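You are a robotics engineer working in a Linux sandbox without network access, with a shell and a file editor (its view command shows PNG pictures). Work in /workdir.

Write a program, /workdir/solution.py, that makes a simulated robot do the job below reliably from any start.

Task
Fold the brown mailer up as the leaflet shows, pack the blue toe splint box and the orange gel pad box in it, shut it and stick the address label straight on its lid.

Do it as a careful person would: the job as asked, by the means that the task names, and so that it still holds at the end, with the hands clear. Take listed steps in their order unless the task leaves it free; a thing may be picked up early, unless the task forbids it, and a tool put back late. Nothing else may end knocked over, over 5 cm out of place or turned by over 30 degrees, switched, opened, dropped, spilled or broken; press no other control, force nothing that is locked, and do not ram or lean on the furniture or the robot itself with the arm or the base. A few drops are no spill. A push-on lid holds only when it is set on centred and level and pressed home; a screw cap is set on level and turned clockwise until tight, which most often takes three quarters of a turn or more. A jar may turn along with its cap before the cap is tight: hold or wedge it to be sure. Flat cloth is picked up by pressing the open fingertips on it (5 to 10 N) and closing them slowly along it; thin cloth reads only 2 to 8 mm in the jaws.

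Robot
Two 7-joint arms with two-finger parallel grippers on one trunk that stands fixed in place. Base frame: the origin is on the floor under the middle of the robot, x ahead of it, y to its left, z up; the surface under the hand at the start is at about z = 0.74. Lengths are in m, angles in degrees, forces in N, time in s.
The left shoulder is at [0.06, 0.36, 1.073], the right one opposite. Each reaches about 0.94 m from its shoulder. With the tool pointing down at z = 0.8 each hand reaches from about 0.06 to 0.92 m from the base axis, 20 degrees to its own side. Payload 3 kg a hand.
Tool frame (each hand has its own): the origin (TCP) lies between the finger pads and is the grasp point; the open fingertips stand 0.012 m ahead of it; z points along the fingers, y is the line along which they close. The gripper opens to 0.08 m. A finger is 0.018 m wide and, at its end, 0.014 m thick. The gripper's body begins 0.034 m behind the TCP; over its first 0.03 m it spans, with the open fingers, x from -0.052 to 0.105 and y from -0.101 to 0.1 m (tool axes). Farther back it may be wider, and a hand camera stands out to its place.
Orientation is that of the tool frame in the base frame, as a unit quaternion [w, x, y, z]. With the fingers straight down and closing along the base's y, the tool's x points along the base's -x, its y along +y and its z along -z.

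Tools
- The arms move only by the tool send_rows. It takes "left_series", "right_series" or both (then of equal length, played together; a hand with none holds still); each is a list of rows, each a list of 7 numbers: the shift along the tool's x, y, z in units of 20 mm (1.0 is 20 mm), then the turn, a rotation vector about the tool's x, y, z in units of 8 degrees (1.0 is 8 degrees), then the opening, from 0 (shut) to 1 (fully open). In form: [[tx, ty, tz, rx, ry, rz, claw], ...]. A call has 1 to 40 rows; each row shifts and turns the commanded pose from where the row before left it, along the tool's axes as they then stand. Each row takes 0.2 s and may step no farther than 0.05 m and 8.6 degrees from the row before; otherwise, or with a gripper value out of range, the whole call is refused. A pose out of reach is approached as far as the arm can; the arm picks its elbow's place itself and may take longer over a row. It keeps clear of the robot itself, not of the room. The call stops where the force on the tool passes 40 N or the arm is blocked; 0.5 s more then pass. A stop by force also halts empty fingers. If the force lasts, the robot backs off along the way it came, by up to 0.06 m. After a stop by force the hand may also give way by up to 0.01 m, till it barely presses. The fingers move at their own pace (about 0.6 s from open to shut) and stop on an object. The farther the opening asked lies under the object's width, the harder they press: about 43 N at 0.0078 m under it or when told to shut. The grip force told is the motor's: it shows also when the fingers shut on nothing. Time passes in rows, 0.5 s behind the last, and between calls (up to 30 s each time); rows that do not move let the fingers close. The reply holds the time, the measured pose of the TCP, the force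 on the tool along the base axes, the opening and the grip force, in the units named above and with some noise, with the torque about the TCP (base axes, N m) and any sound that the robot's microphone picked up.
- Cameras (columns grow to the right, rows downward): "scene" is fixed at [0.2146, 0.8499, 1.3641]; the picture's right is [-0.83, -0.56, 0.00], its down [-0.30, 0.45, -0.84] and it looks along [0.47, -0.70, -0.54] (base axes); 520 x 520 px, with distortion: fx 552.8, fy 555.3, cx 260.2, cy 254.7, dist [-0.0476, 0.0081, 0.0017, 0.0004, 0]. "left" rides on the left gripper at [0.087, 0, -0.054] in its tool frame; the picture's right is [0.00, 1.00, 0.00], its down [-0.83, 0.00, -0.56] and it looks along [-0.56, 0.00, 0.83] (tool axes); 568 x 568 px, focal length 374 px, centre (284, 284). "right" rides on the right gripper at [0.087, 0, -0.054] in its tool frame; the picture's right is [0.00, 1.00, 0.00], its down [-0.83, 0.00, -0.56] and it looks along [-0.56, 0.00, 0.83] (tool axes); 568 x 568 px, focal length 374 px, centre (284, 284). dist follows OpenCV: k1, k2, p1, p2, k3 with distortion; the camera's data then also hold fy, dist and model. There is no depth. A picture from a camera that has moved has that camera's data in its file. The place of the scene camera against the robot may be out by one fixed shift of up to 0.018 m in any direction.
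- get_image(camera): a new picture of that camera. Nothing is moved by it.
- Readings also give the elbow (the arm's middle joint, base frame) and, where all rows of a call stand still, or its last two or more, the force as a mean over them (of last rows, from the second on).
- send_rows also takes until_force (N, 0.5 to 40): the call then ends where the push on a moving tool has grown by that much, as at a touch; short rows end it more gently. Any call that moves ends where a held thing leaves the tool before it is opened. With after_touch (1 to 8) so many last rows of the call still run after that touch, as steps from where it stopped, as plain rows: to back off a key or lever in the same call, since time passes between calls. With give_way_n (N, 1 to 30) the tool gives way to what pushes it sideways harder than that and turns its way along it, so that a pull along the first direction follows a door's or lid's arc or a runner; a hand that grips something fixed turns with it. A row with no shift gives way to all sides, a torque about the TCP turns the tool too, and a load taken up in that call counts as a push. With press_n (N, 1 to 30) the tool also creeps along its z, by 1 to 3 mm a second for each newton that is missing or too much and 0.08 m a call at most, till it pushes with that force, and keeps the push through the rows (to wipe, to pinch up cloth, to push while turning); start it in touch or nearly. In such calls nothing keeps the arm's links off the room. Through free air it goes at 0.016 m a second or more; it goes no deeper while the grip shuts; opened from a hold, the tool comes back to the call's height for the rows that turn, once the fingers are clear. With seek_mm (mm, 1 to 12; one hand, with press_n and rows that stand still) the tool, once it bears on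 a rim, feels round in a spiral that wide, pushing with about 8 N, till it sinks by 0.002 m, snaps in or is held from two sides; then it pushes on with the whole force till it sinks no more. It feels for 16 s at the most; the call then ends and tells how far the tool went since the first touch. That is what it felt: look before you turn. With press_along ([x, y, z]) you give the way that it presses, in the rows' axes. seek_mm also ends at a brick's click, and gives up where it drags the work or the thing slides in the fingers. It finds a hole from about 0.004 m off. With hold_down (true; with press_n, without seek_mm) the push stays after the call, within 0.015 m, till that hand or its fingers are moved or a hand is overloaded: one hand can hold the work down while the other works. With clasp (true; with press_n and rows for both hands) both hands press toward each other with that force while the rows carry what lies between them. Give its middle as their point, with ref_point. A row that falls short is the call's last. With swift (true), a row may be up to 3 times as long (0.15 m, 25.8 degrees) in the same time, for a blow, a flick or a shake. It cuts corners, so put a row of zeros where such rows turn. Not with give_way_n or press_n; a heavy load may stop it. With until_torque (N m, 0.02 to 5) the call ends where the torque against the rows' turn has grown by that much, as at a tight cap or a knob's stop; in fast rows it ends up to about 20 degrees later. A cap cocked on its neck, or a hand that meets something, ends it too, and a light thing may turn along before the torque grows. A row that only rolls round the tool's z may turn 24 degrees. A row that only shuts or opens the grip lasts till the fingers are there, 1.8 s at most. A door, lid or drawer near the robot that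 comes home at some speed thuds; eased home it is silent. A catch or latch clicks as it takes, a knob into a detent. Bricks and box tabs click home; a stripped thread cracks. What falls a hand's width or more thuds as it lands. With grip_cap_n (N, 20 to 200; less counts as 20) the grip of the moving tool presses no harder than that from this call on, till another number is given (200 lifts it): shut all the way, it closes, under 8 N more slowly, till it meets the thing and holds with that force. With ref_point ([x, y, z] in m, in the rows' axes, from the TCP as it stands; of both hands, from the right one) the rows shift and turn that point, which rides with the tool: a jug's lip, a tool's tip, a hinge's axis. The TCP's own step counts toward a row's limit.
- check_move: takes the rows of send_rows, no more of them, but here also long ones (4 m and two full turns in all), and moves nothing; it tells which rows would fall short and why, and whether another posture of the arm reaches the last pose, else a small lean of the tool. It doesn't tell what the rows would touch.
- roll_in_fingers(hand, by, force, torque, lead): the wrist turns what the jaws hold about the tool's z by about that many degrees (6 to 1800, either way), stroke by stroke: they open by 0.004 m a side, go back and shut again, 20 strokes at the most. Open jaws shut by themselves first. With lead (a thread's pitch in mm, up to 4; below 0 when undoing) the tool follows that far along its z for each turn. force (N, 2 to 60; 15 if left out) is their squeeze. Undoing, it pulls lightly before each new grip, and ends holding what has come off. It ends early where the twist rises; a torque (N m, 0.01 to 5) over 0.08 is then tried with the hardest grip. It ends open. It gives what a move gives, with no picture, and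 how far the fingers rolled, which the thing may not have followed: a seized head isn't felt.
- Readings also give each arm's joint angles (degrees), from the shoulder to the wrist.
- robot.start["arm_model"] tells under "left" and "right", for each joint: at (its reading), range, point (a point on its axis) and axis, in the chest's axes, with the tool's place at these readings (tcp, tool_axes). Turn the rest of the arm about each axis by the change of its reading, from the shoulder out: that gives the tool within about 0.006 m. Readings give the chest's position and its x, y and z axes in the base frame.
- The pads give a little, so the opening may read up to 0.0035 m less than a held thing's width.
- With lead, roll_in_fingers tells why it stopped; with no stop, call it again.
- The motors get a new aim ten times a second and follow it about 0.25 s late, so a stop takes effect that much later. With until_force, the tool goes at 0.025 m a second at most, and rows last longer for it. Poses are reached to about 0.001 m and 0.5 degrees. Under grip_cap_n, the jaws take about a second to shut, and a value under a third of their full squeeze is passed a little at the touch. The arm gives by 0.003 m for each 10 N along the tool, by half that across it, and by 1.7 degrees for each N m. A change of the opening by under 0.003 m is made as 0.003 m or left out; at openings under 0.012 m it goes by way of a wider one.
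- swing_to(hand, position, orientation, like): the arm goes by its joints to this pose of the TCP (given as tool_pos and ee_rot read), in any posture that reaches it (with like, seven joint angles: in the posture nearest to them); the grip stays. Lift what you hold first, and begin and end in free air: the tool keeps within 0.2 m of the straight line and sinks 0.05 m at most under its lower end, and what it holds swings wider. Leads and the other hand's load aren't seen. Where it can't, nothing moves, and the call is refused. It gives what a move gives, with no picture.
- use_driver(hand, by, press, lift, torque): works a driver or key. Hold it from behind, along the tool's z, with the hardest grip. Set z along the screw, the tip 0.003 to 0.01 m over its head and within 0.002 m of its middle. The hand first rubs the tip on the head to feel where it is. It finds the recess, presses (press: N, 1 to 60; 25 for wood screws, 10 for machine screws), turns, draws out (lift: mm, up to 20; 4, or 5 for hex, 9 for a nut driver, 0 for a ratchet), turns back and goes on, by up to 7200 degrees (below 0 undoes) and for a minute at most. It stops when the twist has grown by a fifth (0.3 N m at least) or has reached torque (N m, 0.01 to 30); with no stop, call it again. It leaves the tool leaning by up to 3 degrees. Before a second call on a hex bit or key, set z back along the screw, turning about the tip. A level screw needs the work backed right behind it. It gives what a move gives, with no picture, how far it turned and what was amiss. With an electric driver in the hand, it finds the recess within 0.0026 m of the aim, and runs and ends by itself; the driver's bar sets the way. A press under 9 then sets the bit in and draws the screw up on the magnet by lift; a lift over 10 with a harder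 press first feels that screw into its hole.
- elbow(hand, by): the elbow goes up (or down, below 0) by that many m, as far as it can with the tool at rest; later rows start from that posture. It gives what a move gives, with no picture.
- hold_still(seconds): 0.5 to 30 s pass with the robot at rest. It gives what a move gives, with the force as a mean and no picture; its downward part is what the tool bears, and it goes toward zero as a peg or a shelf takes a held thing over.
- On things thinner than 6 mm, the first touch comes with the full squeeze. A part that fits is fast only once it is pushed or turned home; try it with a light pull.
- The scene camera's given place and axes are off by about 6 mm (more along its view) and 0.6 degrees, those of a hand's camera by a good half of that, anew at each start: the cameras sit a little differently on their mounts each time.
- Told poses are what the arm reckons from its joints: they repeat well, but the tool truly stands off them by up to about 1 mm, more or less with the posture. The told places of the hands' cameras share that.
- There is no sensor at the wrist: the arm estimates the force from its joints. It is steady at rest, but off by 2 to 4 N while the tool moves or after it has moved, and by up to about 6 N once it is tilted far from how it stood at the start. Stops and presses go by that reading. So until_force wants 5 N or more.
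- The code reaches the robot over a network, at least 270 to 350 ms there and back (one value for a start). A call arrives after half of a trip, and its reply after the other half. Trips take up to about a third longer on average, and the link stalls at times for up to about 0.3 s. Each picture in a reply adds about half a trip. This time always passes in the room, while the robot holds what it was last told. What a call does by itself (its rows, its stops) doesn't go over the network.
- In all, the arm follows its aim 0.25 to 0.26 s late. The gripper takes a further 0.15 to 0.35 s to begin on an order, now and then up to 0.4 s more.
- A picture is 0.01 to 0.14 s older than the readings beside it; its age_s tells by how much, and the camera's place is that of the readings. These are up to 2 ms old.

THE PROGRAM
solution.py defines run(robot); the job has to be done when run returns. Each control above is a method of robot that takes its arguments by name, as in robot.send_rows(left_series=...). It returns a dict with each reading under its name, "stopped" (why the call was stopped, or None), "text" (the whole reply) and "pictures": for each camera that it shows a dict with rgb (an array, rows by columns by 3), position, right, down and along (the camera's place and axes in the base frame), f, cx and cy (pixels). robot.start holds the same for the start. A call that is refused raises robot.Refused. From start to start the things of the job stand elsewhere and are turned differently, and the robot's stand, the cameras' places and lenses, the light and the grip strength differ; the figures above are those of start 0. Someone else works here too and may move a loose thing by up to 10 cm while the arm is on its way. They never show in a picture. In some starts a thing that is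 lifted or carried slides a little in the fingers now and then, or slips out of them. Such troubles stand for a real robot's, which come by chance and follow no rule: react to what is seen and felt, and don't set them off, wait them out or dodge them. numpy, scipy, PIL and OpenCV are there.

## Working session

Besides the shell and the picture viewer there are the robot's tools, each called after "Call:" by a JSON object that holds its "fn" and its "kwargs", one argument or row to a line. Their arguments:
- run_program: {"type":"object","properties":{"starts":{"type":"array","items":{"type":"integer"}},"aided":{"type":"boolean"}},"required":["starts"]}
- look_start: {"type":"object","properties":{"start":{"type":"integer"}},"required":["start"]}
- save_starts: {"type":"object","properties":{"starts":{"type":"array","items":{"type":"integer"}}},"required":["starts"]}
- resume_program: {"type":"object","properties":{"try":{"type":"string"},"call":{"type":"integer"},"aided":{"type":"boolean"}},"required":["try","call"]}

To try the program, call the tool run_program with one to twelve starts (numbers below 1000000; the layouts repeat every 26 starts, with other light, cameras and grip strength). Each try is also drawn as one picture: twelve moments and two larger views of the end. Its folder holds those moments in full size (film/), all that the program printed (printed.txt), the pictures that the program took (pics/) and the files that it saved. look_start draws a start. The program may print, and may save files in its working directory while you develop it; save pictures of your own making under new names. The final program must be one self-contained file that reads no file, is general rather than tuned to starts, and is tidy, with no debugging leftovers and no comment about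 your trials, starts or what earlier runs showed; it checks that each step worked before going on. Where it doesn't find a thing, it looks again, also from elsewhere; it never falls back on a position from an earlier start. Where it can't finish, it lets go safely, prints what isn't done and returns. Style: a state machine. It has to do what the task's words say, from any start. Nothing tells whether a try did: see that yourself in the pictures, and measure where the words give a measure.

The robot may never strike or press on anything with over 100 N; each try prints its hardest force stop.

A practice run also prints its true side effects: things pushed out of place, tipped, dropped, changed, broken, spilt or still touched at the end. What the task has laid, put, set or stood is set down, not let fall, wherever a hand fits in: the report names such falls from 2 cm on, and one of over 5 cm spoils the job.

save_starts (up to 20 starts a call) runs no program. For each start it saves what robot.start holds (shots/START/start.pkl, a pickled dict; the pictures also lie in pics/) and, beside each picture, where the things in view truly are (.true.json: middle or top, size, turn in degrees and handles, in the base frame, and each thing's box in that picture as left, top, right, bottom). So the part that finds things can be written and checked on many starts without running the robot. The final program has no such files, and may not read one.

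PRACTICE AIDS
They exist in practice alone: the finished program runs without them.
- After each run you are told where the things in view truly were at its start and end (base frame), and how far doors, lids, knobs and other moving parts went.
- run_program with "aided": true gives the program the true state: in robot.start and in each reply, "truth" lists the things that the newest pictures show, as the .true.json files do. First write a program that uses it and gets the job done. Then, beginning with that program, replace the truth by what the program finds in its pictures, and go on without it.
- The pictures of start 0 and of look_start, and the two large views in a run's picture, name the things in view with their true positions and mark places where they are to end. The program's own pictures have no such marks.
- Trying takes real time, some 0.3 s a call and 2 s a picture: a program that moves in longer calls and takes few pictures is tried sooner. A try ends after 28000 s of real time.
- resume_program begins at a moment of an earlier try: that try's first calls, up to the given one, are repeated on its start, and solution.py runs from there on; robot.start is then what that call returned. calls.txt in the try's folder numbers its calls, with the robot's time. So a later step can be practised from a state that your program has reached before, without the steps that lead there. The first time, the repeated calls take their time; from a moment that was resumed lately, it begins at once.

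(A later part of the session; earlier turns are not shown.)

```bash
cd /workdir && wc -l src/*.py && cat src/1_motion.py
```

```text
  392 src/1_motion.py
  380 src/2_vision.py
  217 src/3_plan.py
  604 src/4_job.py
 1593 total
"""Folds a roll-end mailer, packs two small boxes in it, shuts it and labels its lid.

Places in the base frame are in m. Places in the frame of a thing (u, v, w) are in mm;
the mailer's u runs along its front wall, its v toward the lid and its w up from the table.
A flat flap can only be lifted where it overhangs the table, so the mailer is turned from
step to step to bring the next flap over the front edge.
"""
import itertools
from enum import Enum
from functools import partial

import cv2
import numpy as np
from scipy.ndimage import map_coordinates
from scipy.optimize import least_squares
from scipy.spatial.distance import cdist
from scipy.spatial.transform import Rotation

TABLE = 0.74
HANDS = ('left', 'right')
OUTWARD = {'left': 1, 'right': -1}
SHOULDER = {'left': np.array([0.06, 0.36]), 'right': np.array([0.06, -0.36])}
SPIN_MID = {'left': -60, 'right': 60}       # middle of the range in which each wrist turns
UP = np.array([0, 0, 1.0])


class Setback(Exception):
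    """A step did not work out and is to be tried again."""


class OutOfReach(Setback):
    """The arm could not take a pose."""


# ---------------------------------------------------------------- geometry

def other(hand):
    return HANDS[hand == 'left']


def turn(degrees):
    return Rotation.from_rotvec(np.radians(degrees)).as_matrix()


def wrap(angle, middle=0, period=360):
    return (angle - middle + period / 2) % period - period / 2 + middle


def ray(angle):
    return np.array([np.cos(np.radians(angle)), np.sin(np.radians(angle))])


def oblong(u0, u1, v0, v1):
    return [(u0, v0), (u1, v0), (u1, v1), (u0, v1)]


class Pose:
    """A hand: the point between its fingertips, its spin about the vertical (0 with the camera
    toward the robot), its lean (degrees toward x and y) and the gap of its fingers (mm)."""

    def __init__(self, tip, spin, lean=(0, 0), gap=0):
        self.tip, self.spin, self.lean, self.gap = np.array(tip, float), spin, np.array(lean, float), gap
        self.axes = turn([-lean[1], lean[0], 0]) @ turn([0, 0, spin]) @ np.diag([-1.0, 1, -1])
        self.tcp = self.tip - 0.012 * self.axes[:, 2]

    def but(self, **changes):
        return Pose(**{'tip': self.tip, 'spin': self.spin, 'lean': self.lean, 'gap': self.gap, **changes})

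    def raised(self, mm):
        return self.but(tip=self.tip + UP * mm / 1000)

    def above(self, height):
        return self.raised(max(0, height - self.height))

    def backed(self, mm):
        return self.but(tip=self.tip - self.axes[:, 2] * mm / 1000)

    def matches(self, pose):
        return np.linalg.norm(self.tip - pose.tip) < 0.003 and abs(self.axes - pose.axes).max() < 0.02

    def points(self, mm):
        return self.tcp + np.asarray(mm) @ self.axes.T / 1000

    @property
    def height(self):
        return (self.tip[2] - TABLE) * 1000


def between(a, b, step=30, swing=8):
    """Poses from a (left out) to b, at most step mm and swing degrees apart."""
    angle = np.hypot(b.spin - a.spin, np.linalg.norm(b.lean - a.lean))
    count = max(1, int(np.ceil(max(np.linalg.norm(b.tip - a.tip) * 1000 / step, angle / swing))))
    return [Pose(a.tip + (b.tip - a.tip) * k, a.spin + (b.spin - a.spin) * k,
                 a.lean + (b.lean - a.lean) * k, a.gap + (b.gap - a.gap) * k)
            for k in np.arange(1, count + 1) / count]


def arc(pose_at, start, end, step=8):
    return [pose_at(a) for a in np.linspace(start, end, max(1, int(np.ceil(abs(end - start) / step))) + 1)[1:]]


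class Frame:
    """The frame of a thing on the table; with side -1 its u is mirrored."""

    def __init__(self, centre, yaw, side=1):
        self.centre, self.yaw, self.side = np.array([centre[0], centre[1], TABLE]), yaw, side
        self.axes = turn([0, 0, yaw]) @ np.diag([side, 1.0, 1])

    def at(self, u, v, w=0):
        return self.centre + self.axes @ np.array([u, v, w]) / 1000

    def of(self, point):
        return (point - self.centre) @ self.axes * 1000

    def sided(self, side):
        return Frame(self.centre, self.yaw, side)

    def pose(self, tip, camera, lean=(0, 0), gap=0, contact=(0, 0, 0)):
        """camera: the direction in which the hand's camera stands out;
        contact: the point of the fingers (tool axes, from their tips) that is put at tip."""
        x = self.axes[:2, :2] @ ray(camera)
        pose = Pose(self.at(*tip), np.degrees(np.arctan2(-x[1], -x[0])), self.axes[:2, :2] @ np.array(lean, float), gap)
        return pose.but(tip=pose.tip - pose.axes @ (np.array(contact) * [1, self.side, 1]) / 1000)

    def shifted(self, pose, u=0, v=0, w=0):
        return pose.but(tip=pose.tip + self.at(u, v, w) - self.centre)


# The hand as balls (x, y, z, radius in tool axes): body, camera, cable block, wrist and fingers.
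HAND_BALLS = np.array([(0, y, z, 30) for y in range(-81, 82, 27) for z in (-56, -82)]
                      + [(95, 0, -66, 26), (55, 0, -83, 16), (-41, 0, -63, 26), (0, 58, -132, 38)]
                      + [(0, 0, z, 50) for z in range(-260, -129, 43)] + [(0, 0, -12, 26)], float)


def hand_balls(tcp, axes):
    return np.c_[tcp * 1000 + HAND_BALLS[:, :3] @ axes.T, HAND_BALLS[:, 3]]


def gap_between(a, b):
    """The gap (mm) between two sets of balls."""
    return (cdist(a[:, :3], b[:, :3]) - a[:, 3, None] - b[:, 3]).min()


def hand_gap(a, b):
    return gap_between(hand_balls(a.tcp, a.axes), hand_balls(b.tcp, b.axes))


class Joints:
    """The joints of an arm (degrees). The robot follows rows with as little motion of them as it can."""

    def __init__(self, start, hand):
        model, chest = start['arm_model'][hand], np.array(start['chest axes'])
        self.hand, self.zero, self.range = hand, np.array(model['at']), np.array(model['range'])
        self.points = np.array([*model['point'], model['tcp']]) @ chest + start['chest position']
        self.axes, self.tool = np.array(model['axis']) @ chest, (np.array(model['tool_axes']) @ chest).T

    def links(self, angles):
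        """The points of the joints and the TCP, the joints' axes and the tool's axes."""
        rotation, points, axes = np.eye(3), [self.points[0]], []
        for i, bend in enumerate(turn(self.axes * (angles - self.zero)[:, None])):
            axes.append(rotation @ self.axes[i])
            rotation = rotation @ bend
            points.append(points[-1] + rotation @ (self.points[i + 1] - self.points[i]))
        return np.array(points), np.array(axes), rotation @ self.tool

    def solve(self, angles, pose):
        """The posture for pose that the arm comes to from angles; None if there is none."""
        for _ in range(25):
            points, axes, tool = self.links(angles)
            error = np.r_[pose.tcp - points[7], 0.3 * Rotation.from_matrix(pose.axes @ tool.T).as_rotvec()]
            if np.linalg.norm(error) < 5e-4:
                return angles
            rates = np.c_[np.cross(axes, points[7] - points[:7]), 0.3 * axes]
            step = np.degrees(rates @ np.linalg.solve(rates.T @ rates + 1e-4 * np.eye(6), error))
            angles = np.clip(angles + step * min(1, 12 / abs(step).max()), *self.range.T)
        return None

    def rough(self, pose, twist=0, roll=0, bend=50):
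        """A first guess of the posture for pose, by the twist of the upper arm and the roll and bend of the wrist."""
        ahead, aside = pose.tcp[:2] - SHOULDER[self.hand]
        bearing = np.degrees(np.arctan2(-OUTWARD[self.hand] * aside, ahead))
        spin = OUTWARD[self.hand] * wrap(pose.spin, SPIN_MID[self.hand])
        return np.array([bearing - 0.8 * twist, 35 - pose.height / 7, twist, 130, roll, bend, bearing + spin - roll])

    def courses(self, path):
        """The postures along a path from each way of taking its first pose, with a merit: a course
        is the better the farther it keeps from the joints' ends and the less it twists and whips."""
        courses = []
        for twist, wrist in itertools.product(range(-60, 73, 12), ((0, 30), (90, 25), (-90, 25), (0, -15))):
            way = [self.solve(self.rough(path[0], twist, *wrist), path[0])]
            if way[0] is None or any(abs(way[0] - known[0]).max() < 7 for _, known in courses):
                continue
            while len(way) <= len(path) and way[-1] is not None:
                way.append(self.solve(way[-1], path[len(way) - 1]))
            way = np.array([angles for angles in way if angles is not None])
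            slack = min((way - self.range[:, 0]).min(), (self.range[:, 1] - way).min(), 15)
            whip = max(abs(np.diff(way, axis=0)).max(), 12) - 12
            courses.append((slack - whip - abs(way[0, 2]) / 10 - 50 * (len(path) + 1 - len(way)), way))
        return courses

    def balls(self, way):
        """The room that the forearm with the wrist takes in these postures, and that of the hand."""
        arm, hand = [], []
        for points, axes, tool in map(self.links, way):
            elbow, wrist, flange = points[3], points[4], points[7] - 0.207 * tool[:, 2]
            centres = [*np.linspace(elbow, wrist, 7)[:6], wrist + 0.03 * axes[5], wrist - 0.03 * axes[5], flange]
            arm.append(np.c_[np.array(centres) * 1000, [75] * 5 + [60] * 3 + [52]])
            hand.append(hand_balls(points[7], tool))
        return np.vstack(arm), np.vstack(hand)


# ---------------------------------------------------------------- motion

class Arms:
    """Moves the hands along lists of poses and keeps track of where they were sent."""

    def __init__(self, robot):
        self.robot, self.reply = robot, robot.start
        self.bearing = set()        # hands that press on the work and must keep their aim
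        self.heard = ''
        self.joints = {hand: Joints(robot.start, hand) for hand in HANDS}
        self.aim = {}
        for hand in HANDS:
            self.aim[hand] = self.measured(hand)

    def measured(self, hand):
        w, x, y, z = self.reply[hand + '_ee_rot']
        axes = Rotation.from_quat([x, y, z, w]).as_matrix()
        back = -axes[:, 2]
        tilt = max(np.hypot(back[0], back[1]), 1e-9)
        lean = back[:2] / tilt * np.degrees(np.arctan2(tilt, back[2]))
        camera = turn([lean[1], -lean[0], 0]) @ axes[:, 0]
        aim = self.aim.get(hand)
        spin = wrap(np.degrees(np.arctan2(-camera[1], -camera[0])), aim.spin if aim else SPIN_MID[hand])
        return Pose(self.reply[hand + '_tool_pos'] - 0.012 * back, spin, lean, aim.gap if aim else self.opening(hand))

    def force(self, hand):
        return np.array(self.reply[hand + '_force'])

    def opening(self, hand):
        return self.reply[hand + '_opening'] * 1000

    def rows(self, hand, path):
        rows = []
        for a, b in zip([self.aim[hand]] + path, path):
            shift = a.axes.T @ (b.tcp - a.tcp) / 0.02
            swing = np.degrees(Rotation.from_matrix(a.axes.T @ b.axes).as_rotvec()) / 8
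            rows.append([float(x) for x in (*shift, *swing, np.clip(b.gap / 80, 0, 1))])
        return rows

    def note(self, reply):
        self.reply = reply
        self.heard += str(reply.get('heard', ''))

    def send(self, paths, **options):
        """Plays the paths together. Returns False if until_force ended them early."""
        paths = {**{hand: [self.aim[hand]] for hand in self.bearing}, **paths}
        count = max(map(len, paths.values()))
        paths = {hand: path + path[-1:] * (count - len(path)) for hand, path in paths.items()}
        while count:
            part = {hand: path[:40] for hand, path in paths.items()}
            self.note(self.robot.send_rows(**{h + '_series': self.rows(h, p) for h, p in part.items()}, **options))
            short, stopped = any('reach' in key for key in self.reply), self.reply['stopped']
            for hand in part:
                self.aim[hand] = part[hand][-1]
                if short or stopped:
                    self.aim[hand] = self.measured(hand)
            if short:
                raise OutOfReach('a pose was out of reach')
            if stopped and 'left the tool' in stopped:
                return self.send({h: self.rejoin(h, p) for h, p in paths.items()}, **options)
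            if stopped and ('limit' in stopped or 'until_force' not in options):
                raise Setback('a hand was stopped: ' + stopped[:80])
            if stopped:
                return False
            paths = {hand: path[40:] for hand, path in paths.items()}
            count = max(0, count - 40)
        return True

    def rejoin(self, hand, path):
        """What is left of an interrupted path."""
        aim = self.aim[hand]
        nearest = int(np.argmin([np.linalg.norm(p.tip - aim.tip) + 1e-3 * abs(p.spin - aim.spin) for p in path]))
        return between(aim, path[nearest], 10) + path[nearest + 1:]

    def path(self, hand, keys, step=30, swing=8, start=None):
        path = [start or self.aim[hand]]
        for key in keys if isinstance(keys, list) else [keys]:
            path += between(path[-1], key.but(spin=wrap(key.spin, path[-1].spin)), step, swing)
        return path[1:]

    def move(self, hand, keys, step=30, swing=8, **options):
        return self.send({hand: self.path(hand, keys, step, swing)}, **options)

    def routes(self, hand, goal, height):
        """Ways up to height, across and down: turning on the way, at its end, or at its start."""
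        start, goal = self.aim[hand], goal.but(spin=wrap(goal.spin, SPIN_MID[hand]))
        a, b = start.above(height), goal.above(height)
        rise = between(start, a, 35) if a.height > start.height + 0.1 else []
        sink = between(b, goal, 25) if b.height > goal.height + 0.1 else []
        turning = [a.but(tip=b.tip), b.but(tip=a.tip)]
        return [rise + across + sink for across in
                [between(a, b, 40)] + [between(a, via, 40) + between(via, b, 40) for via in turning]]

    def travel(self, height, **goals):
        """Takes one hand or both to their goals by the quickest ways that keep them apart."""
        self.bearing -= set(goals)
        ways = [self.routes(h, goals[h], height) if h in goals else [[self.aim[h]]] for h in HANDS]
        plans = []
        for left, right in itertools.product(*ways):
            plans += [(left, right), ([self.aim['left']] * len(right) + left, right),
                      (left, [self.aim['right']] * len(left) + right)][:3 if len(goals) == 2 else 1]
        enough = min(25, hand_gap(*self.aim.values()) - 2, hand_gap(ways[0][0][-1], ways[1][0][-1]) - 2)

        def merit(plan):
            count = max(map(len, plan))
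            gap = min(hand_gap(*(path[min(i, len(path) - 1)] for path in plan)) for i in range(count))
            return min(gap, enough), -count
        self.send({hand: path for hand, path in zip(HANDS, max(plans, key=merit)) if hand in goals})

    def angles(self, hand):
        return np.array(self.reply[hand + '_joint angles'])

    def swing(self, hand, pose, angles):
        """Goes through free air by the joints, to pose in the posture nearest to angles."""
        if self.aim[hand].matches(pose) and abs(self.angles(hand) - angles).max() < 15:
            return
        self.note(self.robot.swing_to(hand=hand, position=pose.tcp.tolist(), like=angles.tolist(),
                                      orientation=np.roll(Rotation.from_matrix(pose.axes).as_quat(), 1).tolist()))
        self.aim[hand] = pose.but(spin=wrap(pose.spin, SPIN_MID[hand]), gap=self.aim[hand].gap)
        self.aim[hand] = self.measured(hand)
        if self.reply['stopped']:
            raise Setback('the %s arm was stopped' % hand)

    def courses(self, hand, keys):
        courses = self.joints[hand].courses(keys[:1] + self.path(hand, keys[1:], 25, 8, keys[0]))
        if not courses:
            raise OutOfReach('the %s hand cannot get there' % hand)
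        return courses

    def enter(self, hand, keys, work=None):
        """Swings the hand to the first of the keys, in the posture that leaves the arms most room along them;
        or, if the other hand has work ahead, most room for that work once this hand is at the last key."""
        def merit(pair):
            (own, _, (arm, fist)), (theirs, (other_arm, other_fist)) = pair
            return own + theirs + min(gap_between(arm, np.vstack([other_arm, other_fist])), gap_between(fist, other_arm), 75)
        partner = other(hand)
        ours = [(own, way[0], self.joints[hand].balls(way[-1:] if work else way[::-2])) for own, way in self.courses(hand, keys)]
        others = [(own, self.joints[partner].balls(way[::-2]))
                  for own, way in (self.courses(partner, work) if work else [(0, [self.angles(partner)])])]
        self.swing(hand, keys[0], max(itertools.product(ours, others), key=merit)[0][1])

    def withdraw(self, height, **goals):
        """Raises the hands to height, opens them and swings them to their goals in the plain posture."""
        self.bearing -= set(goals)
        tops = {hand: self.aim[hand].above(height) for hand in goals}
        if any(self.aim[hand].gap < 80 or not self.aim[hand].matches(top) for hand, top in tops.items()):
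            self.send({hand: self.path(hand, [top, top.but(gap=80)]) for hand, top in tops.items()})
        for hand, goal in goals.items():
            guess = self.joints[hand].rough(goal)
            plain = self.joints[hand].solve(guess, goal)
            self.swing(hand, goal, guess if plain is None else plain)

    def feel(self, hand, goal):
        """Goes slowly to a goal that should be free."""
        if not self.move(hand, goal, 5, until_force=12):
            raise Setback('the %s hand met something' % hand)

    def press(self, hand, force, clearance):
        """Bears down on the surface that lies clearance mm under the fingertips; the arm gives 1 mm for 3 N."""
        idle = self.force(hand)[2]
        self.bearing.add(hand)
        self.move(hand, self.aim[hand].raised(-clearance - force / 3), 6)
        for _ in range(2):
            missing = force - (self.force(hand)[2] - idle)
            if abs(missing) < 3:
                break
            self.move(hand, self.aim[hand].raised(-missing / 3), 6)

    def lift(self, hand, mm):
        self.bearing.discard(hand)
        self.move(hand, [self.aim[hand].raised(12), self.aim[hand].raised(mm)], 20)
        actual = self.measured(hand)
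        if np.linalg.norm(actual.tip - self.aim[hand].tip) > 0.0012:
            self.aim[hand] = actual

    def grip(self, hand, gap, **options):
        self.send({hand: [self.aim[hand].but(gap=gap)]}, **options)

    def wait(self, seconds):
        self.note(self.robot.hold_still(seconds=seconds))
```

```bash
cd /workdir && cat src/3_plan.py
```

```text
# ---------------------------------------------------------------- room on the table

PIVOT = 50                  # v of the middle of the flat blank
# Seen from the point of the front edge at which the mailer is worked on (mm):
FEEDER_BAN = [(0, -385), (45, -385), (60, -300), (170, -300), (250, -255), (290, -150), (300, 0), (0, 0)]
GOODS_BAN = [(-50, 350), (0, 350), (140, 335), (330, 235), (420, 100), (420, -400), (-50, -400)]


def clearance(state, size, points):
    """How far (mm) the points are from an oblong thing."""
    beyond = abs(frame_of(state).of(points)[..., :2]) - np.array(size[:2]) / 2
    return np.linalg.norm(np.maximum(beyond, 0), axis=-1) + np.minimum(beyond.max(-1), 0)


def border(state, size):
    frame, corners = frame_of(state), np.array(oblong(-0.5, 0.5, -0.5, 0.5)) * size[:2]
    return np.array([frame.at(*(a + (b - a) * k)) for a, b in zip(corners, np.roll(corners, 1, 0)) for k in (0, 0.5)])


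def depth_in(polygon, origin, points):
    """How deep (mm) the points reach into a polygon that is given from origin."""
    return max(cv2.pointPolygonTest(np.float32(polygon), point, True)
               for point in ((points[:, :2] - origin) * 1000).tolist())


def glide(start, goal, step, swing, pivot=0):
    """Frames from start to goal, at most step mm and swing degrees apart, turning about (0, pivot)."""
    a, b = start.at(0, pivot)[:2], goal.at(0, pivot)[:2]
    count = 2 + int(max(np.linalg.norm(b - a) * 1000 / step, abs(goal.yaw - start.yaw) / swing))
    return [Frame(point - pivot / 1000 * ray(yaw + 90), yaw, start.side)
            for point, yaw in zip(np.linspace(a, b, count), np.linspace(start.yaw, goal.yaw, count))]


class Table:
    """The table's edges, the things on it and the lane (a y) in which the mailer is worked on."""

    def __init__(self, edge, left):
        self.edge, self.left = edge, left
        self.bounds = edge, edge + 0.55, -0.7, left
        self.things = {}
        self.lane = None

    def others(self, name=None):
        return [(state, GOODS.get(other, FEEDER_SIZE)) for other, state in self.things.items() if other != name]

    def choose_lane(self):
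        feeder = border(state_of(Frame(frame_of(self.things['feeder']).at(0, -15), self.things['feeder']['yaw'])),
                        (FEEDER_SIZE[0], FEEDER_SIZE[1] + 30))
        self.lane = min(np.arange(0.1, 0.245, 0.01), key=lambda y: max(0, depth_in(FEEDER_BAN, (self.edge, y), feeder)))

    def station(self, depth, yaw, side=1):
        return Frame((self.edge + depth / 1000, self.lane), yaw, side)

    def in_the_way(self, name, state):
        return depth_in(GOODS_BAN, (self.edge, self.lane), border(state, GOODS[name]))

    def parking(self, name, mailer):
        """The nearest place for a box that leaves the mailer room to turn."""
        own, blank = self.things[name], MAILER.footprint(mailer)

        def cost(state):
            rim = border(state, GOODS[name])
            reach = np.linalg.norm(frame_of(state).centre[:2] - SHOULDER['left']) * 1000
            faults = [self.in_the_way(name, state) + 10, 30 - clearance(state, GOODS[name], blank).min(),
                      25 - (rim[:, 0].min() - self.edge) * 1000, 25 - (self.left - rim[:, 1].max()) * 1000,
                      (rim[:, 0].max() - self.edge) * 1000 - 420, 370 - reach, reach - 720]
            faults += [60 - clearance(other, size, rim).min() for other, size in self.others(name)]
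            return 30 * np.maximum(faults, 0).sum() + np.hypot(state['x'] - own['x'], state['y'] - own['y'])
        return min(({'x': x, 'y': y, 'yaw': yaw} for yaw in (own['yaw'], 0)
                    for x in self.edge * 1000 + np.arange(55, 400, 20)
                    for y in np.arange(self.left * 1000 - 55, self.lane * 1000 + 150, -20)), key=cost)

    def drag_risk(self, frames, rim):
        """How much a drag along these frames crowds the other things, and the best hand and u to press at."""
        points = np.array([frame.centre + rim @ frame.axes.T / 1000 for frame in frames])
        faults = [25 - clearance(state, size, points).min(1) for state, size in self.others()]
        faults += [(points[..., 0].max(1) - self.edge) * 1000 - 400,
                   [25 - (frame.at(0, PIVOT)[0] - self.edge) * 1000 for frame in frames]]
        grips = []
        for u, hand in itertools.product((124, -124), HANDS):
            spots = np.array([frame.at(u, 0) for frame in frames])
            reach = np.linalg.norm(spots[:, :2] - SHOULDER[hand], axis=1) * 1000
            awkward = [62 - (spots[:, 0] - self.edge) * 1000, 330 - reach, reach - 760,
                       125 - clearance(self.things['feeder'], FEEDER_SIZE, spots)]
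            grips.append((np.maximum(awkward, 0).sum() + reach.max() / 5000, hand, u))
        risk, hand, u = min(grips)
        return np.maximum(faults, 0).sum() + risk, hand, u

    def plan_drag(self, mailer, goal):
        """The first leg of the cheapest way to the goal, directly or by way of a turning place: its end, hand and u."""
        start = frame_of(mailer)
        rim = start.of(MAILER.footprint(mailer))[::3]

        def leg(a, b):
            frames = glide(a, b, 20, 6, PIVOT)
            risk, hand, u = self.drag_risk(frames, rim)
            return 10 + len(frames) + risk, b, hand, u
        ends = [Frame(goal.centre, start.yaw + wrap(goal.yaw - start.yaw, middle)) for middle in (-180, 180)]
        plans = [leg(start, end) for end in ends]
        if min(plan[0] - abs(plan[1].yaw - start.yaw) / 6 for plan in plans) > 25:
            for end, share, depth, aside in itertools.product(ends, (0, 0.3, 0.7, 1), (100, 145, 190), (-60, 0, 60)):
                yaw = start.yaw + (end.yaw - start.yaw) * share
                via = Frame(self.station(depth, 0).at(0, aside)[:2] - PIVOT / 1000 * ray(yaw + 90), yaw)
                cost, *first = leg(start, via)
                plans.append((cost + leg(via, end)[0], *first))
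        return min(plans, key=lambda plan: plan[0])[1:]


# ---------------------------------------------------------------- poses of the hands at the work

TIP_EDGE = (-9, 0, 0)       # the edge of the shut fingertips that faces away from the camera
BACK_SPAN, LID_SPAN = 61.4, 109.1
BACK_HINGE, LID_HINGE = np.array([56.5, 1.5]), np.array([57.3, 62.9])       # (v, w), the latter on the raised wall

# Paths of the shut fingers (u, v, w) that sweep an ear into the box.
EAR_SWEEPS = {'front ear': [(132, -90, 30), (141, -61, 29), (139, -45, 28), (127, -31, 26),
                            (112, -22, 25), (95, -18, 25), (82, -23, 25), (73, -28, 25)],
              'back ear': [(144, 108, 22), (136, 84, 22), (135, 58, 22), (128, 38, 22),
                           (111, 25, 22), (92, 22, 22), (82, 27, 22), (76, 34, 22)]}


def hands_of(frame):
    """The hand that holds the mailer and the one that works at its +u end, with the front wall toward the robot."""
    return HANDS[::frame.side]


def flap_pose(frame, hinge, out, angle, radius, lean):
    """The shut fingers against the underside of a flap that points from hinge (u, v) toward out when it is flat."""
    reach, rise = radius * ray(angle) + CARD / 2 * ray(angle - 90)
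    return frame.pose((*(hinge + reach * ray(out)), CARD / 2 + rise), out, lean, 0, TIP_EDGE)


def wing_pose(frame, angle, radius=44):
    """Once clear of the table the hand leans away from the robot, which keeps the two wrists apart."""
    return flap_pose(frame, (82, 192), 0, angle, radius, [np.interp(angle, (30, 100), k) for k in ((25, 17), (0, -17))])


def tuck_pose(frame, angle, radius=None):
    u, usual = np.interp(angle, (10, 70), (71, 32)), np.interp(angle, (-16, 10), (48, 44))
    return flap_pose(frame, (u, 227), 90, angle, radius or usual, (0, 25))


def front_pose(frame, angle, radius=48):
    return flap_pose(frame, (72, -56.5), -90, angle, radius, (0, -np.interp(angle, (0, 40, 90, 132), (25, 30, 40, 42))))


def tuck_pinch(frame, end, slope, gap=0):
    """The pinch on the tuck flap, which rises at slope from the lid's end (v, w from the foot of the back wall)."""
    return frame.pose((0, *(BACK_HINGE + end + 19 * ray(slope))), 0, (0, 90 - slope), gap)


def front_pinch(frame, gap=0):
    return frame.pose((-60, -58.8, 32), 180, (-22, -4), gap)


def side_pinch(frame, gap=0):
    return frame.pose((-89.8, -29, 47), -90, (0, -42), gap)


def roll_paths(frame):
    """Poses that get under a side flap, raise it and tip its inner wall over with the back of a finger,
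    and draw that wall down into the box with a finger's pad."""
    def back(u, v, w):
        gap, lean, twist = (np.interp(w, (10, 70), ends) for ends in ((20, 50), (28, 35), (-16, 0)))
        return frame.pose((u, v, w), twist - 90, lean * ray(twist), gap, (0, gap / 2 + 14.5, 0))

    def raised(angle):
        reach, rise = np.interp(angle, (50, 90), (117, 108)) * ray(angle) + CARD / 2 * ray(angle - 90)
        return back(93.2 + reach, np.interp(angle, (25, 75), (-45, -8)), CARD / 2 + rise)
    under = [back(234, -45, 20), back(234, -45, -12), back(213, -45, -12)]
    over = [back(94.7 + reach, -8, 62.6 + rise) for reach, rise in (46 * ray(angle) for angle in (102, 114, 126))]
    down = [frame.pose((u, -6, w), -90, (lean, 0), gap, (0, gap / 2, 0)) for u, w, lean, gap in (
        (64, 90, 33, 48), (61, 78, 28, 48), (59, 66, 22, 47), (58, 53, 14, 46), (60, 42, 7, 43), (66, 33, 2, 38),
        (73, 28, 0, 34))]
    return under, arc(raised, -6, 90, 6), over, down


def wall_pose(frame, u, w, gap=34):
    """The fingers astride a side wall, the pad of the inner one at u."""
    return frame.pose((u + gap / 2, -2, w), -90, gap=gap)


def lid_pose(frame, slope, lean, gap):
    """One finger on the outside of the lid, which stands at slope (0 open, 180 shut), and the other ahead of it."""
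    rear = LID_HINGE + 66 * ray(slope) + CARD / 2 * ray(slope - 90)
    return frame.pose((10, *(rear + gap / 2 * ray(180 - lean))), 0, (0, lean), gap)


def straddle_pose(frame, slope, bend):
    """One finger on the lid and the other on the tuck flap, which they keep bent."""
    rear = 66 * ray(slope) + CARD / 2 * ray(slope - 90)
    front = LID_SPAN * ray(slope) + 34 * ray(slope + bend) + CARD / 2 * ray(slope + bend - 90)
    lean = min(58, wrap(180 - np.degrees(np.arctan2(*(front - rear)[::-1]))))
    gap = min(68, np.linalg.norm(front - rear))
    return frame.pose((10, *(LID_HINGE + front - gap / 2 * ray(180 - lean))), 0, (0, lean), gap)


def grasp_pose(state, gap):
    pose = frame_of(state).pose((0, 0, 9), 180, gap=gap)
    return pose.but(spin=wrap(pose.spin, -45, 180))


def tab_pose(frame, v, w, camera, gap=0, swing=0, lean=60):
    """The hand leaning toward -v, with the tip of its lower finger at (0, v, w)."""
    return Frame(frame.at(0, v), frame.yaw + swing).pose((0, *((0, w) + gap / 2 * ray(lean))), camera, (0, -lean), gap)


def lookout(hand, spot, away=0.22):
    """A pose from which the hand's camera looks across spot from its own side."""
    return Pose((np.clip(spot[0], 0.48, 0.62), spot[1] + OUTWARD[hand] * away, TABLE + 0.27), -90 * OUTWARD[hand], gap=80)


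def overhead(spot, height, back=0.0, spin=0):
    """A pose above spot, drawn back toward the side of the camera."""
    return Pose((*(spot[:2] - back * ray(spin)), TABLE + height / 1000), spin, gap=80)
```

```bash
cd /workdir && sed -n 1,330p src/4_job.py
```

```text
# ---------------------------------------------------------------- the job

class State(Enum):
    SURVEY = 'find the things'
    CLEAR = 'move the two boxes out of the way'
    WINGS = 'crease the wings of the lid'
    TUCK = 'crease the tuck flap'
    BACK_WALL = 'raise the back wall'
    FRONT_WALL = 'raise the front wall'
    LEFT_EARS = 'fold the left ears in'
    RIGHT_EARS = 'fold the right ears in'
    RIGHT_WALL = 'roll the right wall in'
    LEFT_WALL = 'roll the left wall in'
    PACK_BLUE = 'pack the toe splint box'
    PACK_ORANGE = 'pack the gel pad box'
    SHUT = 'shut the lid'
    LABEL = 'stick the label on'
    DONE = 'done'


TRIES = 4
EAR_DEPTH = 25


def require(condition, trouble):
    if not condition:
        raise Setback(trouble)


class Job:
    """Each state looks, acts and checks, and returns the next one. After a Setback the hands
    are drawn clear and the state begins anew."""

    def __init__(self, robot):
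        self.arms = Arms(robot)
        self.eyes = Eyes(self.arms)
        self.state, self.tries = State.SURVEY, 0
        self.table = self.mailer = None
        self.holder = None          # the hand that pinches a wall of the mailer
        self.taken_at = None        # the pose at which the left hand took the box that it carries

    def run(self):
        while self.state is not State.DONE and self.tries < TRIES:
            try:
                self.step()
            except (Setback, self.arms.robot.Refused) as trouble:
                print('Could not %s: %s.' % (self.state.value, trouble))
                self.tries += 1
                self.draw_clear()
        states = list(State)
        undone = [state.value for state in states[states.index(self.state):-1]]
        print('Not done: %s.' % '; '.join(undone) if undone else 'The mailer is packed, shut and labelled.')

    def step(self):
        if self.tries and self.table:
            self.watch()
        self.state, self.tries = getattr(self, self.state.name.lower())(), 0

    def draw_clear(self):
        """Sets down what is carried, opens the fingers and draws both hands back and up."""
        arms, self.holder = self.arms, None
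        arms.bearing.clear()
        for hand in sorted(HANDS, key=lambda h: -arms.aim[h].height):
            try:
                if hand == 'left' and self.taken_at:
                    self.put_down(self.taken_at, self.headroom())
                arms.aim[hand] = arms.measured(hand)
                arms.grip(hand, max(arms.opening(hand), 30), grip_cap_n=200)
                back = arms.aim[hand].backed(60 if arms.aim[hand].height < 200 else 0)
                arms.move(hand, [back, back.raised(max(0, 200 - back.height)).but(lean=(0, 0))], 12)
            except (Setback, arms.robot.Refused) as trouble:
                print('The %s hand is not clear: %s.' % (hand, trouble))

    # ------------------------------------------------------------ looking

    def views_from(self, height=250, **poses):
        self.arms.travel(height, **poses)
        return self.eyes.views(list(poses))

    def scan(self):
        """Four views of the whole table, from other places at each new try."""
        dx, dy = 0.05 * ray(130 * self.tries) * bool(self.tries)
        return [view for x, left, right, spin in ((0.45, 0.35, -0.2, 0), (0.6, 0.33, -0.15, 60)) for view in
                self.views_from(left=overhead(np.array([x + dx, left + dy]), 270, spin=spin),
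                                right=overhead(np.array([x + dx, right + dy]), 270, spin=-spin))]

    def look(self, views, fresh=None):
        """Updates the mailer from the views; fresh holds the angles expected of hinges that have just been folded."""
        found = track_mailer(views, {**self.mailer, **(fresh or {})}, list(fresh or ()))
        require(found, 'the mailer is not in sight')
        self.mailer = found

    def watch(self, fresh=None):
        """Looks at the mailer with both hands, if need be a second time from farther apart."""
        middle = frame_of(self.mailer).at(0, PIVOT)
        views = self.views_from(**{hand: lookout(hand, middle) for hand in HANDS})
        try:
            self.look(views, fresh)
        except Setback:
            self.look(views + self.scan(), fresh)

    def confirm(self, hand):
        """Makes sure, with this hand's camera, that nobody has moved the mailer."""
        found = track_mailer(self.eyes.views([hand]), self.mailer, [])
        require(found, 'the mailer is not in sight')
        if np.hypot(found['x'] - self.mailer['x'], found['y'] - self.mailer['y']) > 10 or \
                abs(found['yaw'] - self.mailer['yaw']) > 4:
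            self.mailer = found
            raise Setback('the mailer has moved')

    def require_angle(self, hinge, low, high):
        name = hinge if isinstance(hinge, str) else hinge[0]
        require(low <= self.mailer[hinge] <= high, 'the %s stands at %.0f degrees' % (name, self.mailer[hinge]))

    def headroom(self):
        """A height at which the fingertips pass over the mailer and the feeder."""
        return max(100, (np.vstack(MAILER.solids(self.mailer))[:, 2].max() - TABLE) * 1000 + 45)

    def survey(self):
        views = self.scan()
        mailer = search(MAILER, views, [view.brown for view in views], {'x': 620, 'y': 60, 'yaw': 0}, 264, 180, 12)
        middle = frame_of(mailer).at(0, PIVOT)
        across = self.views_from(**{hand: lookout(hand, middle, 0.14) for hand in HANDS})
        behind = self.views_from(200, **{hand: overhead(np.array([0.68, middle[1] + 0.15 * sense]), 200, spin=-150 * sense)
                                         for hand, sense in OUTWARD.items()})
        every = views + across + behind
        masks = [view.brown for view in every]
        mailer, _ = fit(MAILER, every, masks, mailer, ROUGH, (24, 12))
        self.mailer, share = fit(MAILER, every, masks, mailer, ROUGH, (12, 6, 4, 3), self.eyes.mount)
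        require(share > 0.7, 'the mailer is not in sight')
        edge = table_edge(views[:2] + across, 0, np.arange(0.3, 0.56, 0.001), np.arange(-0.4, 0.5, 0.004))
        require(edge, "the table's front edge is not in sight")
        left = table_edge(views[2:3], 1, np.arange(0.5, 0.95, 0.002), np.arange(edge + 0.03, edge + 0.6, 0.004))
        require(left, "the table's left edge is not in sight")
        table = Table(edge, left)
        table.things = {name: find_good(views[::2], name, table.bounds) or find_good(every, name, table.bounds)
                        for name in GOODS}
        table.things['feeder'] = find_feeder(views[1::2], table.bounds)
        for name, state in table.things.items():
            require(state, 'the %s box is not in sight' % name)
        table.choose_lane()
        self.table = table
        return State.CLEAR

    # ------------------------------------------------------------ the two boxes

    def find(self, name):
        """Hovers over a box till it is seen right below the left hand."""
        things, bounds = self.table.things, self.table.bounds
        for _ in range(4):
            before = things[name]
            views = self.views_from(self.headroom(), left=grasp_pose(before, 80).raised(111))
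            found = find_good(views, name, bounds) or find_good(self.scan(), name, bounds)
            require(found, 'the %s box is not in sight' % name)
            things[name] = found
            if np.hypot(found['x'] - before['x'], found['y'] - before['y']) < 25:
                return
        raise Setback('the %s box does not keep its place' % name)

    def pick(self, name):
        arms, state = self.arms, self.table.things[name]
        room = min(clearance(other, size, border(state, GOODS[name])).min() for other, size in self.table.others(name))
        grasp = grasp_pose(state, 76 if room > 35 else 62)
        arms.travel(0, left=grasp.raised(35))
        found = find_good(self.eyes.views(['left']), name, self.table.bounds)
        require(found and np.hypot(found['x'] - state['x'], found['y'] - state['y']) < 15, 'the %s box has moved' % name)
        arms.feel('left', grasp)
        arms.grip('left', 0, grip_cap_n=20)
        require(abs(arms.opening('left') + 1.5 - GOODS[name][1]) < 4, 'the %s box is not in the fingers' % name)
        self.taken_at = arms.aim['left']
        self.carry(name, self.taken_at.raised(30))

    def carry(self, name, keys, step=20):
        self.arms.move('left', keys, step)
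        if self.arms.opening('left') < GOODS[name][1] - 8:
            self.taken_at = None
            raise Setback('the %s box slipped out of the fingers' % name)

    def put_down(self, pose, height):
        arms, self.taken_at = self.arms, None
        arms.travel(height, left=pose.but(gap=0).raised(12))
        arms.move('left', pose.but(gap=0), 4, until_force=8)
        arms.grip('left', 66, grip_cap_n=200)
        arms.lift('left', 40)

    def clear(self):
        table = self.table
        for name in sorted(GOODS, key=lambda name: -table.things[name]['y']):
            if table.in_the_way(name, table.things[name]) > -15:
                self.find(name)
            if table.in_the_way(name, table.things[name]) > 0:
                spot = table.parking(name, self.mailer)
                self.pick(name)
                self.carry(name, grasp_pose(spot, 0).raised(30))
                table.things[name] = spot
                self.put_down(grasp_pose(spot, 0), 0)
                self.find(name)
                require(table.in_the_way(name, table.things[name]) < 15, 'the %s box is still in the way' % name)
        return State.WINGS

    # ------------------------------------------------------------ the flat blank

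    def place(self, goal, slack=1):
        """Drags the blank to goal and returns its frame there."""
        for _ in range(12):
            frame = frame_of(self.mailer, goal.side)
            off = [*(goal.centre - frame.centre)[:2] * 1000, wrap(goal.yaw - frame.yaw)]
            if (np.abs(off) < slack * np.array([3.5, 10, 1.5])).all():
                return frame
            self.drag(*self.table.plan_drag(self.mailer, goal))
        raise Setback('the mailer does not come to its place')

    def drag(self, end, hand, u):
        """One stroke toward end, with the open fingers pressed on the card while the other hand watches."""
        arms, watcher = self.arms, other(hand)
        frames = glide(frame_of(self.mailer), end, 6, 1.8, PIVOT)
        frames = [frame for frame in frames if abs(frame.yaw - frames[0].yaw) < 101]
        spots, way = np.array([frame.at(u, 0) for frame in frames]), frames[-1].yaw - frames[0].yaw
        first = frames[0].pose((u, 0, 9), 90 if 'back' in self.mailer else 0, gap=78)
        outermost = max([*spots, frames[-1].at(0, PIVOT)], key=lambda spot: spot[1] * OUTWARD[watcher])
        near = np.linalg.norm(arms.aim[hand].tip - first.tip) < 0.06
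        arms.travel(30 if near else self.headroom(), **{
            hand: first.but(spin=wrap(first.spin, SPIN_MID[hand] - way / 2, 180)),
            watcher: lookout(watcher, (frames[-1].at(0, PIVOT)[0], outermost[1]))})
        arms.press(hand, 21, 6)
        if not near:
            self.confirm(watcher)
        pressed, last = arms.aim[hand], spots[-1] - spots[-2]
        spots[-1] += 0.0025 * last / (np.linalg.norm(last) + 1e-4)        # the arm and the pads give a little
        arms.move(hand, [pressed.but(tip=spot + UP * pressed.height / 1000,
                                     spin=pressed.spin + 1.06 * (frame.yaw - frames[0].yaw))
                         for spot, frame in zip(spots[1:], frames[1:])])
        self.mailer.update(state_of(frames[-1]))
        arms.lift(hand, 30)
        self.look(self.eyes.views([watcher]))

    def make_ready(self, worker, work, approach=None):
        """Takes the hands that are free to their lookouts, and there into good postures for what lies ahead."""
        middle = frame_of(self.mailer).at(0, PIVOT)
        self.arms.travel(250, **{hand: lookout(hand, middle) for hand in HANDS if approach or hand == worker})
        self.arms.limber(worker, work, approach)

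    def pin(self, hand, pose, force, work):
        """Holds the blank down with one hand and checks its place with the other, which has work to do."""
        self.make_ready(other(hand), work, [pose])
        self.arms.travel(self.headroom(), **{hand: pose})
        self.arms.press(hand, force, 6)
        self.confirm(other(hand))

    def crease(self, hand, hold, pose_at, length, deep, seconds):
        """While the other hand presses at hold, gets under an overhanging flap and bends it to deep,
        so that it springs back to about upright."""
        arms, outside = self.arms, pose_at(-16, length + 12)
        self.pin(other(hand), hold, 21, [outside] + arc(pose_at, -16, deep, 20))
        arms.travel(self.headroom(), **{hand: outside.raised(32)})
        arms.feel(hand, outside)
        arms.move(hand, pose_at(-16), 12)
        arms.move(hand, arc(pose_at, -16, deep))
        arms.wait(seconds)
        arms.move(hand, arc(pose_at, deep, 60))
        arms.lift(other(hand), 30)

    def wings(self):
        for side in (1, -1):
            if self.mailer.get(('wing', side), 0) < 79:
                frame = self.place(self.table.station(155, 90, side), 1.6)
                worker, holder = hands_of(frame)
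                hold = frame.pose((-44, 113, 10), 180, (-15 * (holder == 'right'), 0), 44)
                self.crease(worker, hold, partial(wing_pose, frame), 51, 145 + 5 * self.tries, 5 + 5 * self.tries)
                self.watch({('wing', side): 86})
        for side in (1, -1):
            self.require_angle(('wing', side), 79, 100)
        return State.TUCK

    def tuck(self):
        frame = self.place(self.table.station(32, 0, -1))
        hold = frame.pose((-20, 144, 12), -90, (0, -24), 50)
        self.crease('left', hold, partial(tuck_pose, frame), 55, 160, 10 + 8 * self.tries)
        self.watch({'tuck': 98})
        self.require_angle('tuck', 75, 115)
        return State.BACK_WALL

    def back_wall(self):
        """Led by the tuck flap, the lid and the back wall first rise as one. A push along them then bends
        the lid back, and the lid pushes the wall over far enough to stay upright."""
        arms, frame = self.arms, self.place(self.table.station(32, 0, -1), 3)

        def straight(*keys):
            return [tuck_pinch(frame, span * ray(rise), slope) for rise, span, slope in keys]

        def bent(*keys):
            return [tuck_pinch(frame, BACK_SPAN * ray(wall) + LID_SPAN * ray(lid), slope) for wall, lid, slope in keys]
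        wall = self.mailer.get('back', 0)
        lid = wall + self.mailer.get('lid', 0)
        pinch = bent((wall, lid, min(lid + self.mailer['tuck'], 90)))[0].but(gap=42)
        rise = straight(*[key for key in ((7, 171, 90), (15, 171, 92), (25, 171, 95), (35, 171, 98), (48, 171, 95),
                                          (60, 171, 100), (72, 171, 98), (84, 171, 92)) if key[0] > wall])
        sink = straight((72, 171, 80), (60, 171, 70), (48, 171, 60), (35, 171, 52), (22, 171, 46))
        over = bent((90, 25, 70), (105, 33, 70), (120, 40, 68), (135, 44, 65), (145, 46, 65), (155, 46, 65))
        self.pin('right', frame.pose((-25, -22, 12), -90, (0, -22), 80), 22, [pinch] + rise + sink + over)
        arms.travel(self.headroom(), left=pinch.backed(50))
        arms.move('left', pinch, 12)
        self.pinch('left', 'the tuck flap', CARD)
        if wall - lid < 25:
            arms.move('left', rise + rise[-1:] * 10 + sink, 12)
            for pose in straight(*[(22, span, 46) for span in (163, 159, 155, 151)]):
                arms.move('left', pose, 12)
            arms.move('left', bent((66, 3, 55), (78, 14, 66)), 6)
        arms.move('left', over, 6)
        arms.wait(20 + 3 * self.tries)
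        arms.move('left', bent((135, 42, 65), (115, 36, 68), (100, 31, 72), (88, 27, 78)), 6)
        arms.grip('left', 36)
        arms.move('left', arms.aim['left'].backed(50))
        arms.lift('right', 20)
        self.mailer.update({('back ear', side): -24 for side in (1, -1)})
        self.watch({'back': 83, 'lid': -57, 'tuck': 49})
        self.require_angle('back', 68, 100)
        return State.FRONT_WALL

    def front_wall(self):
        frame = self.place(self.table.station(32, 0, -1), 3)
        self.crease('right', frame.pose((-58, 4, 10), -90, gap=80), partial(front_pose, frame), 60, 139, 28)
        self.watch({'front': 79})
        self.require_angle('front', 62, 100)
        return State.LEFT_EARS

    # ------------------------------------------------------------ the ends
```

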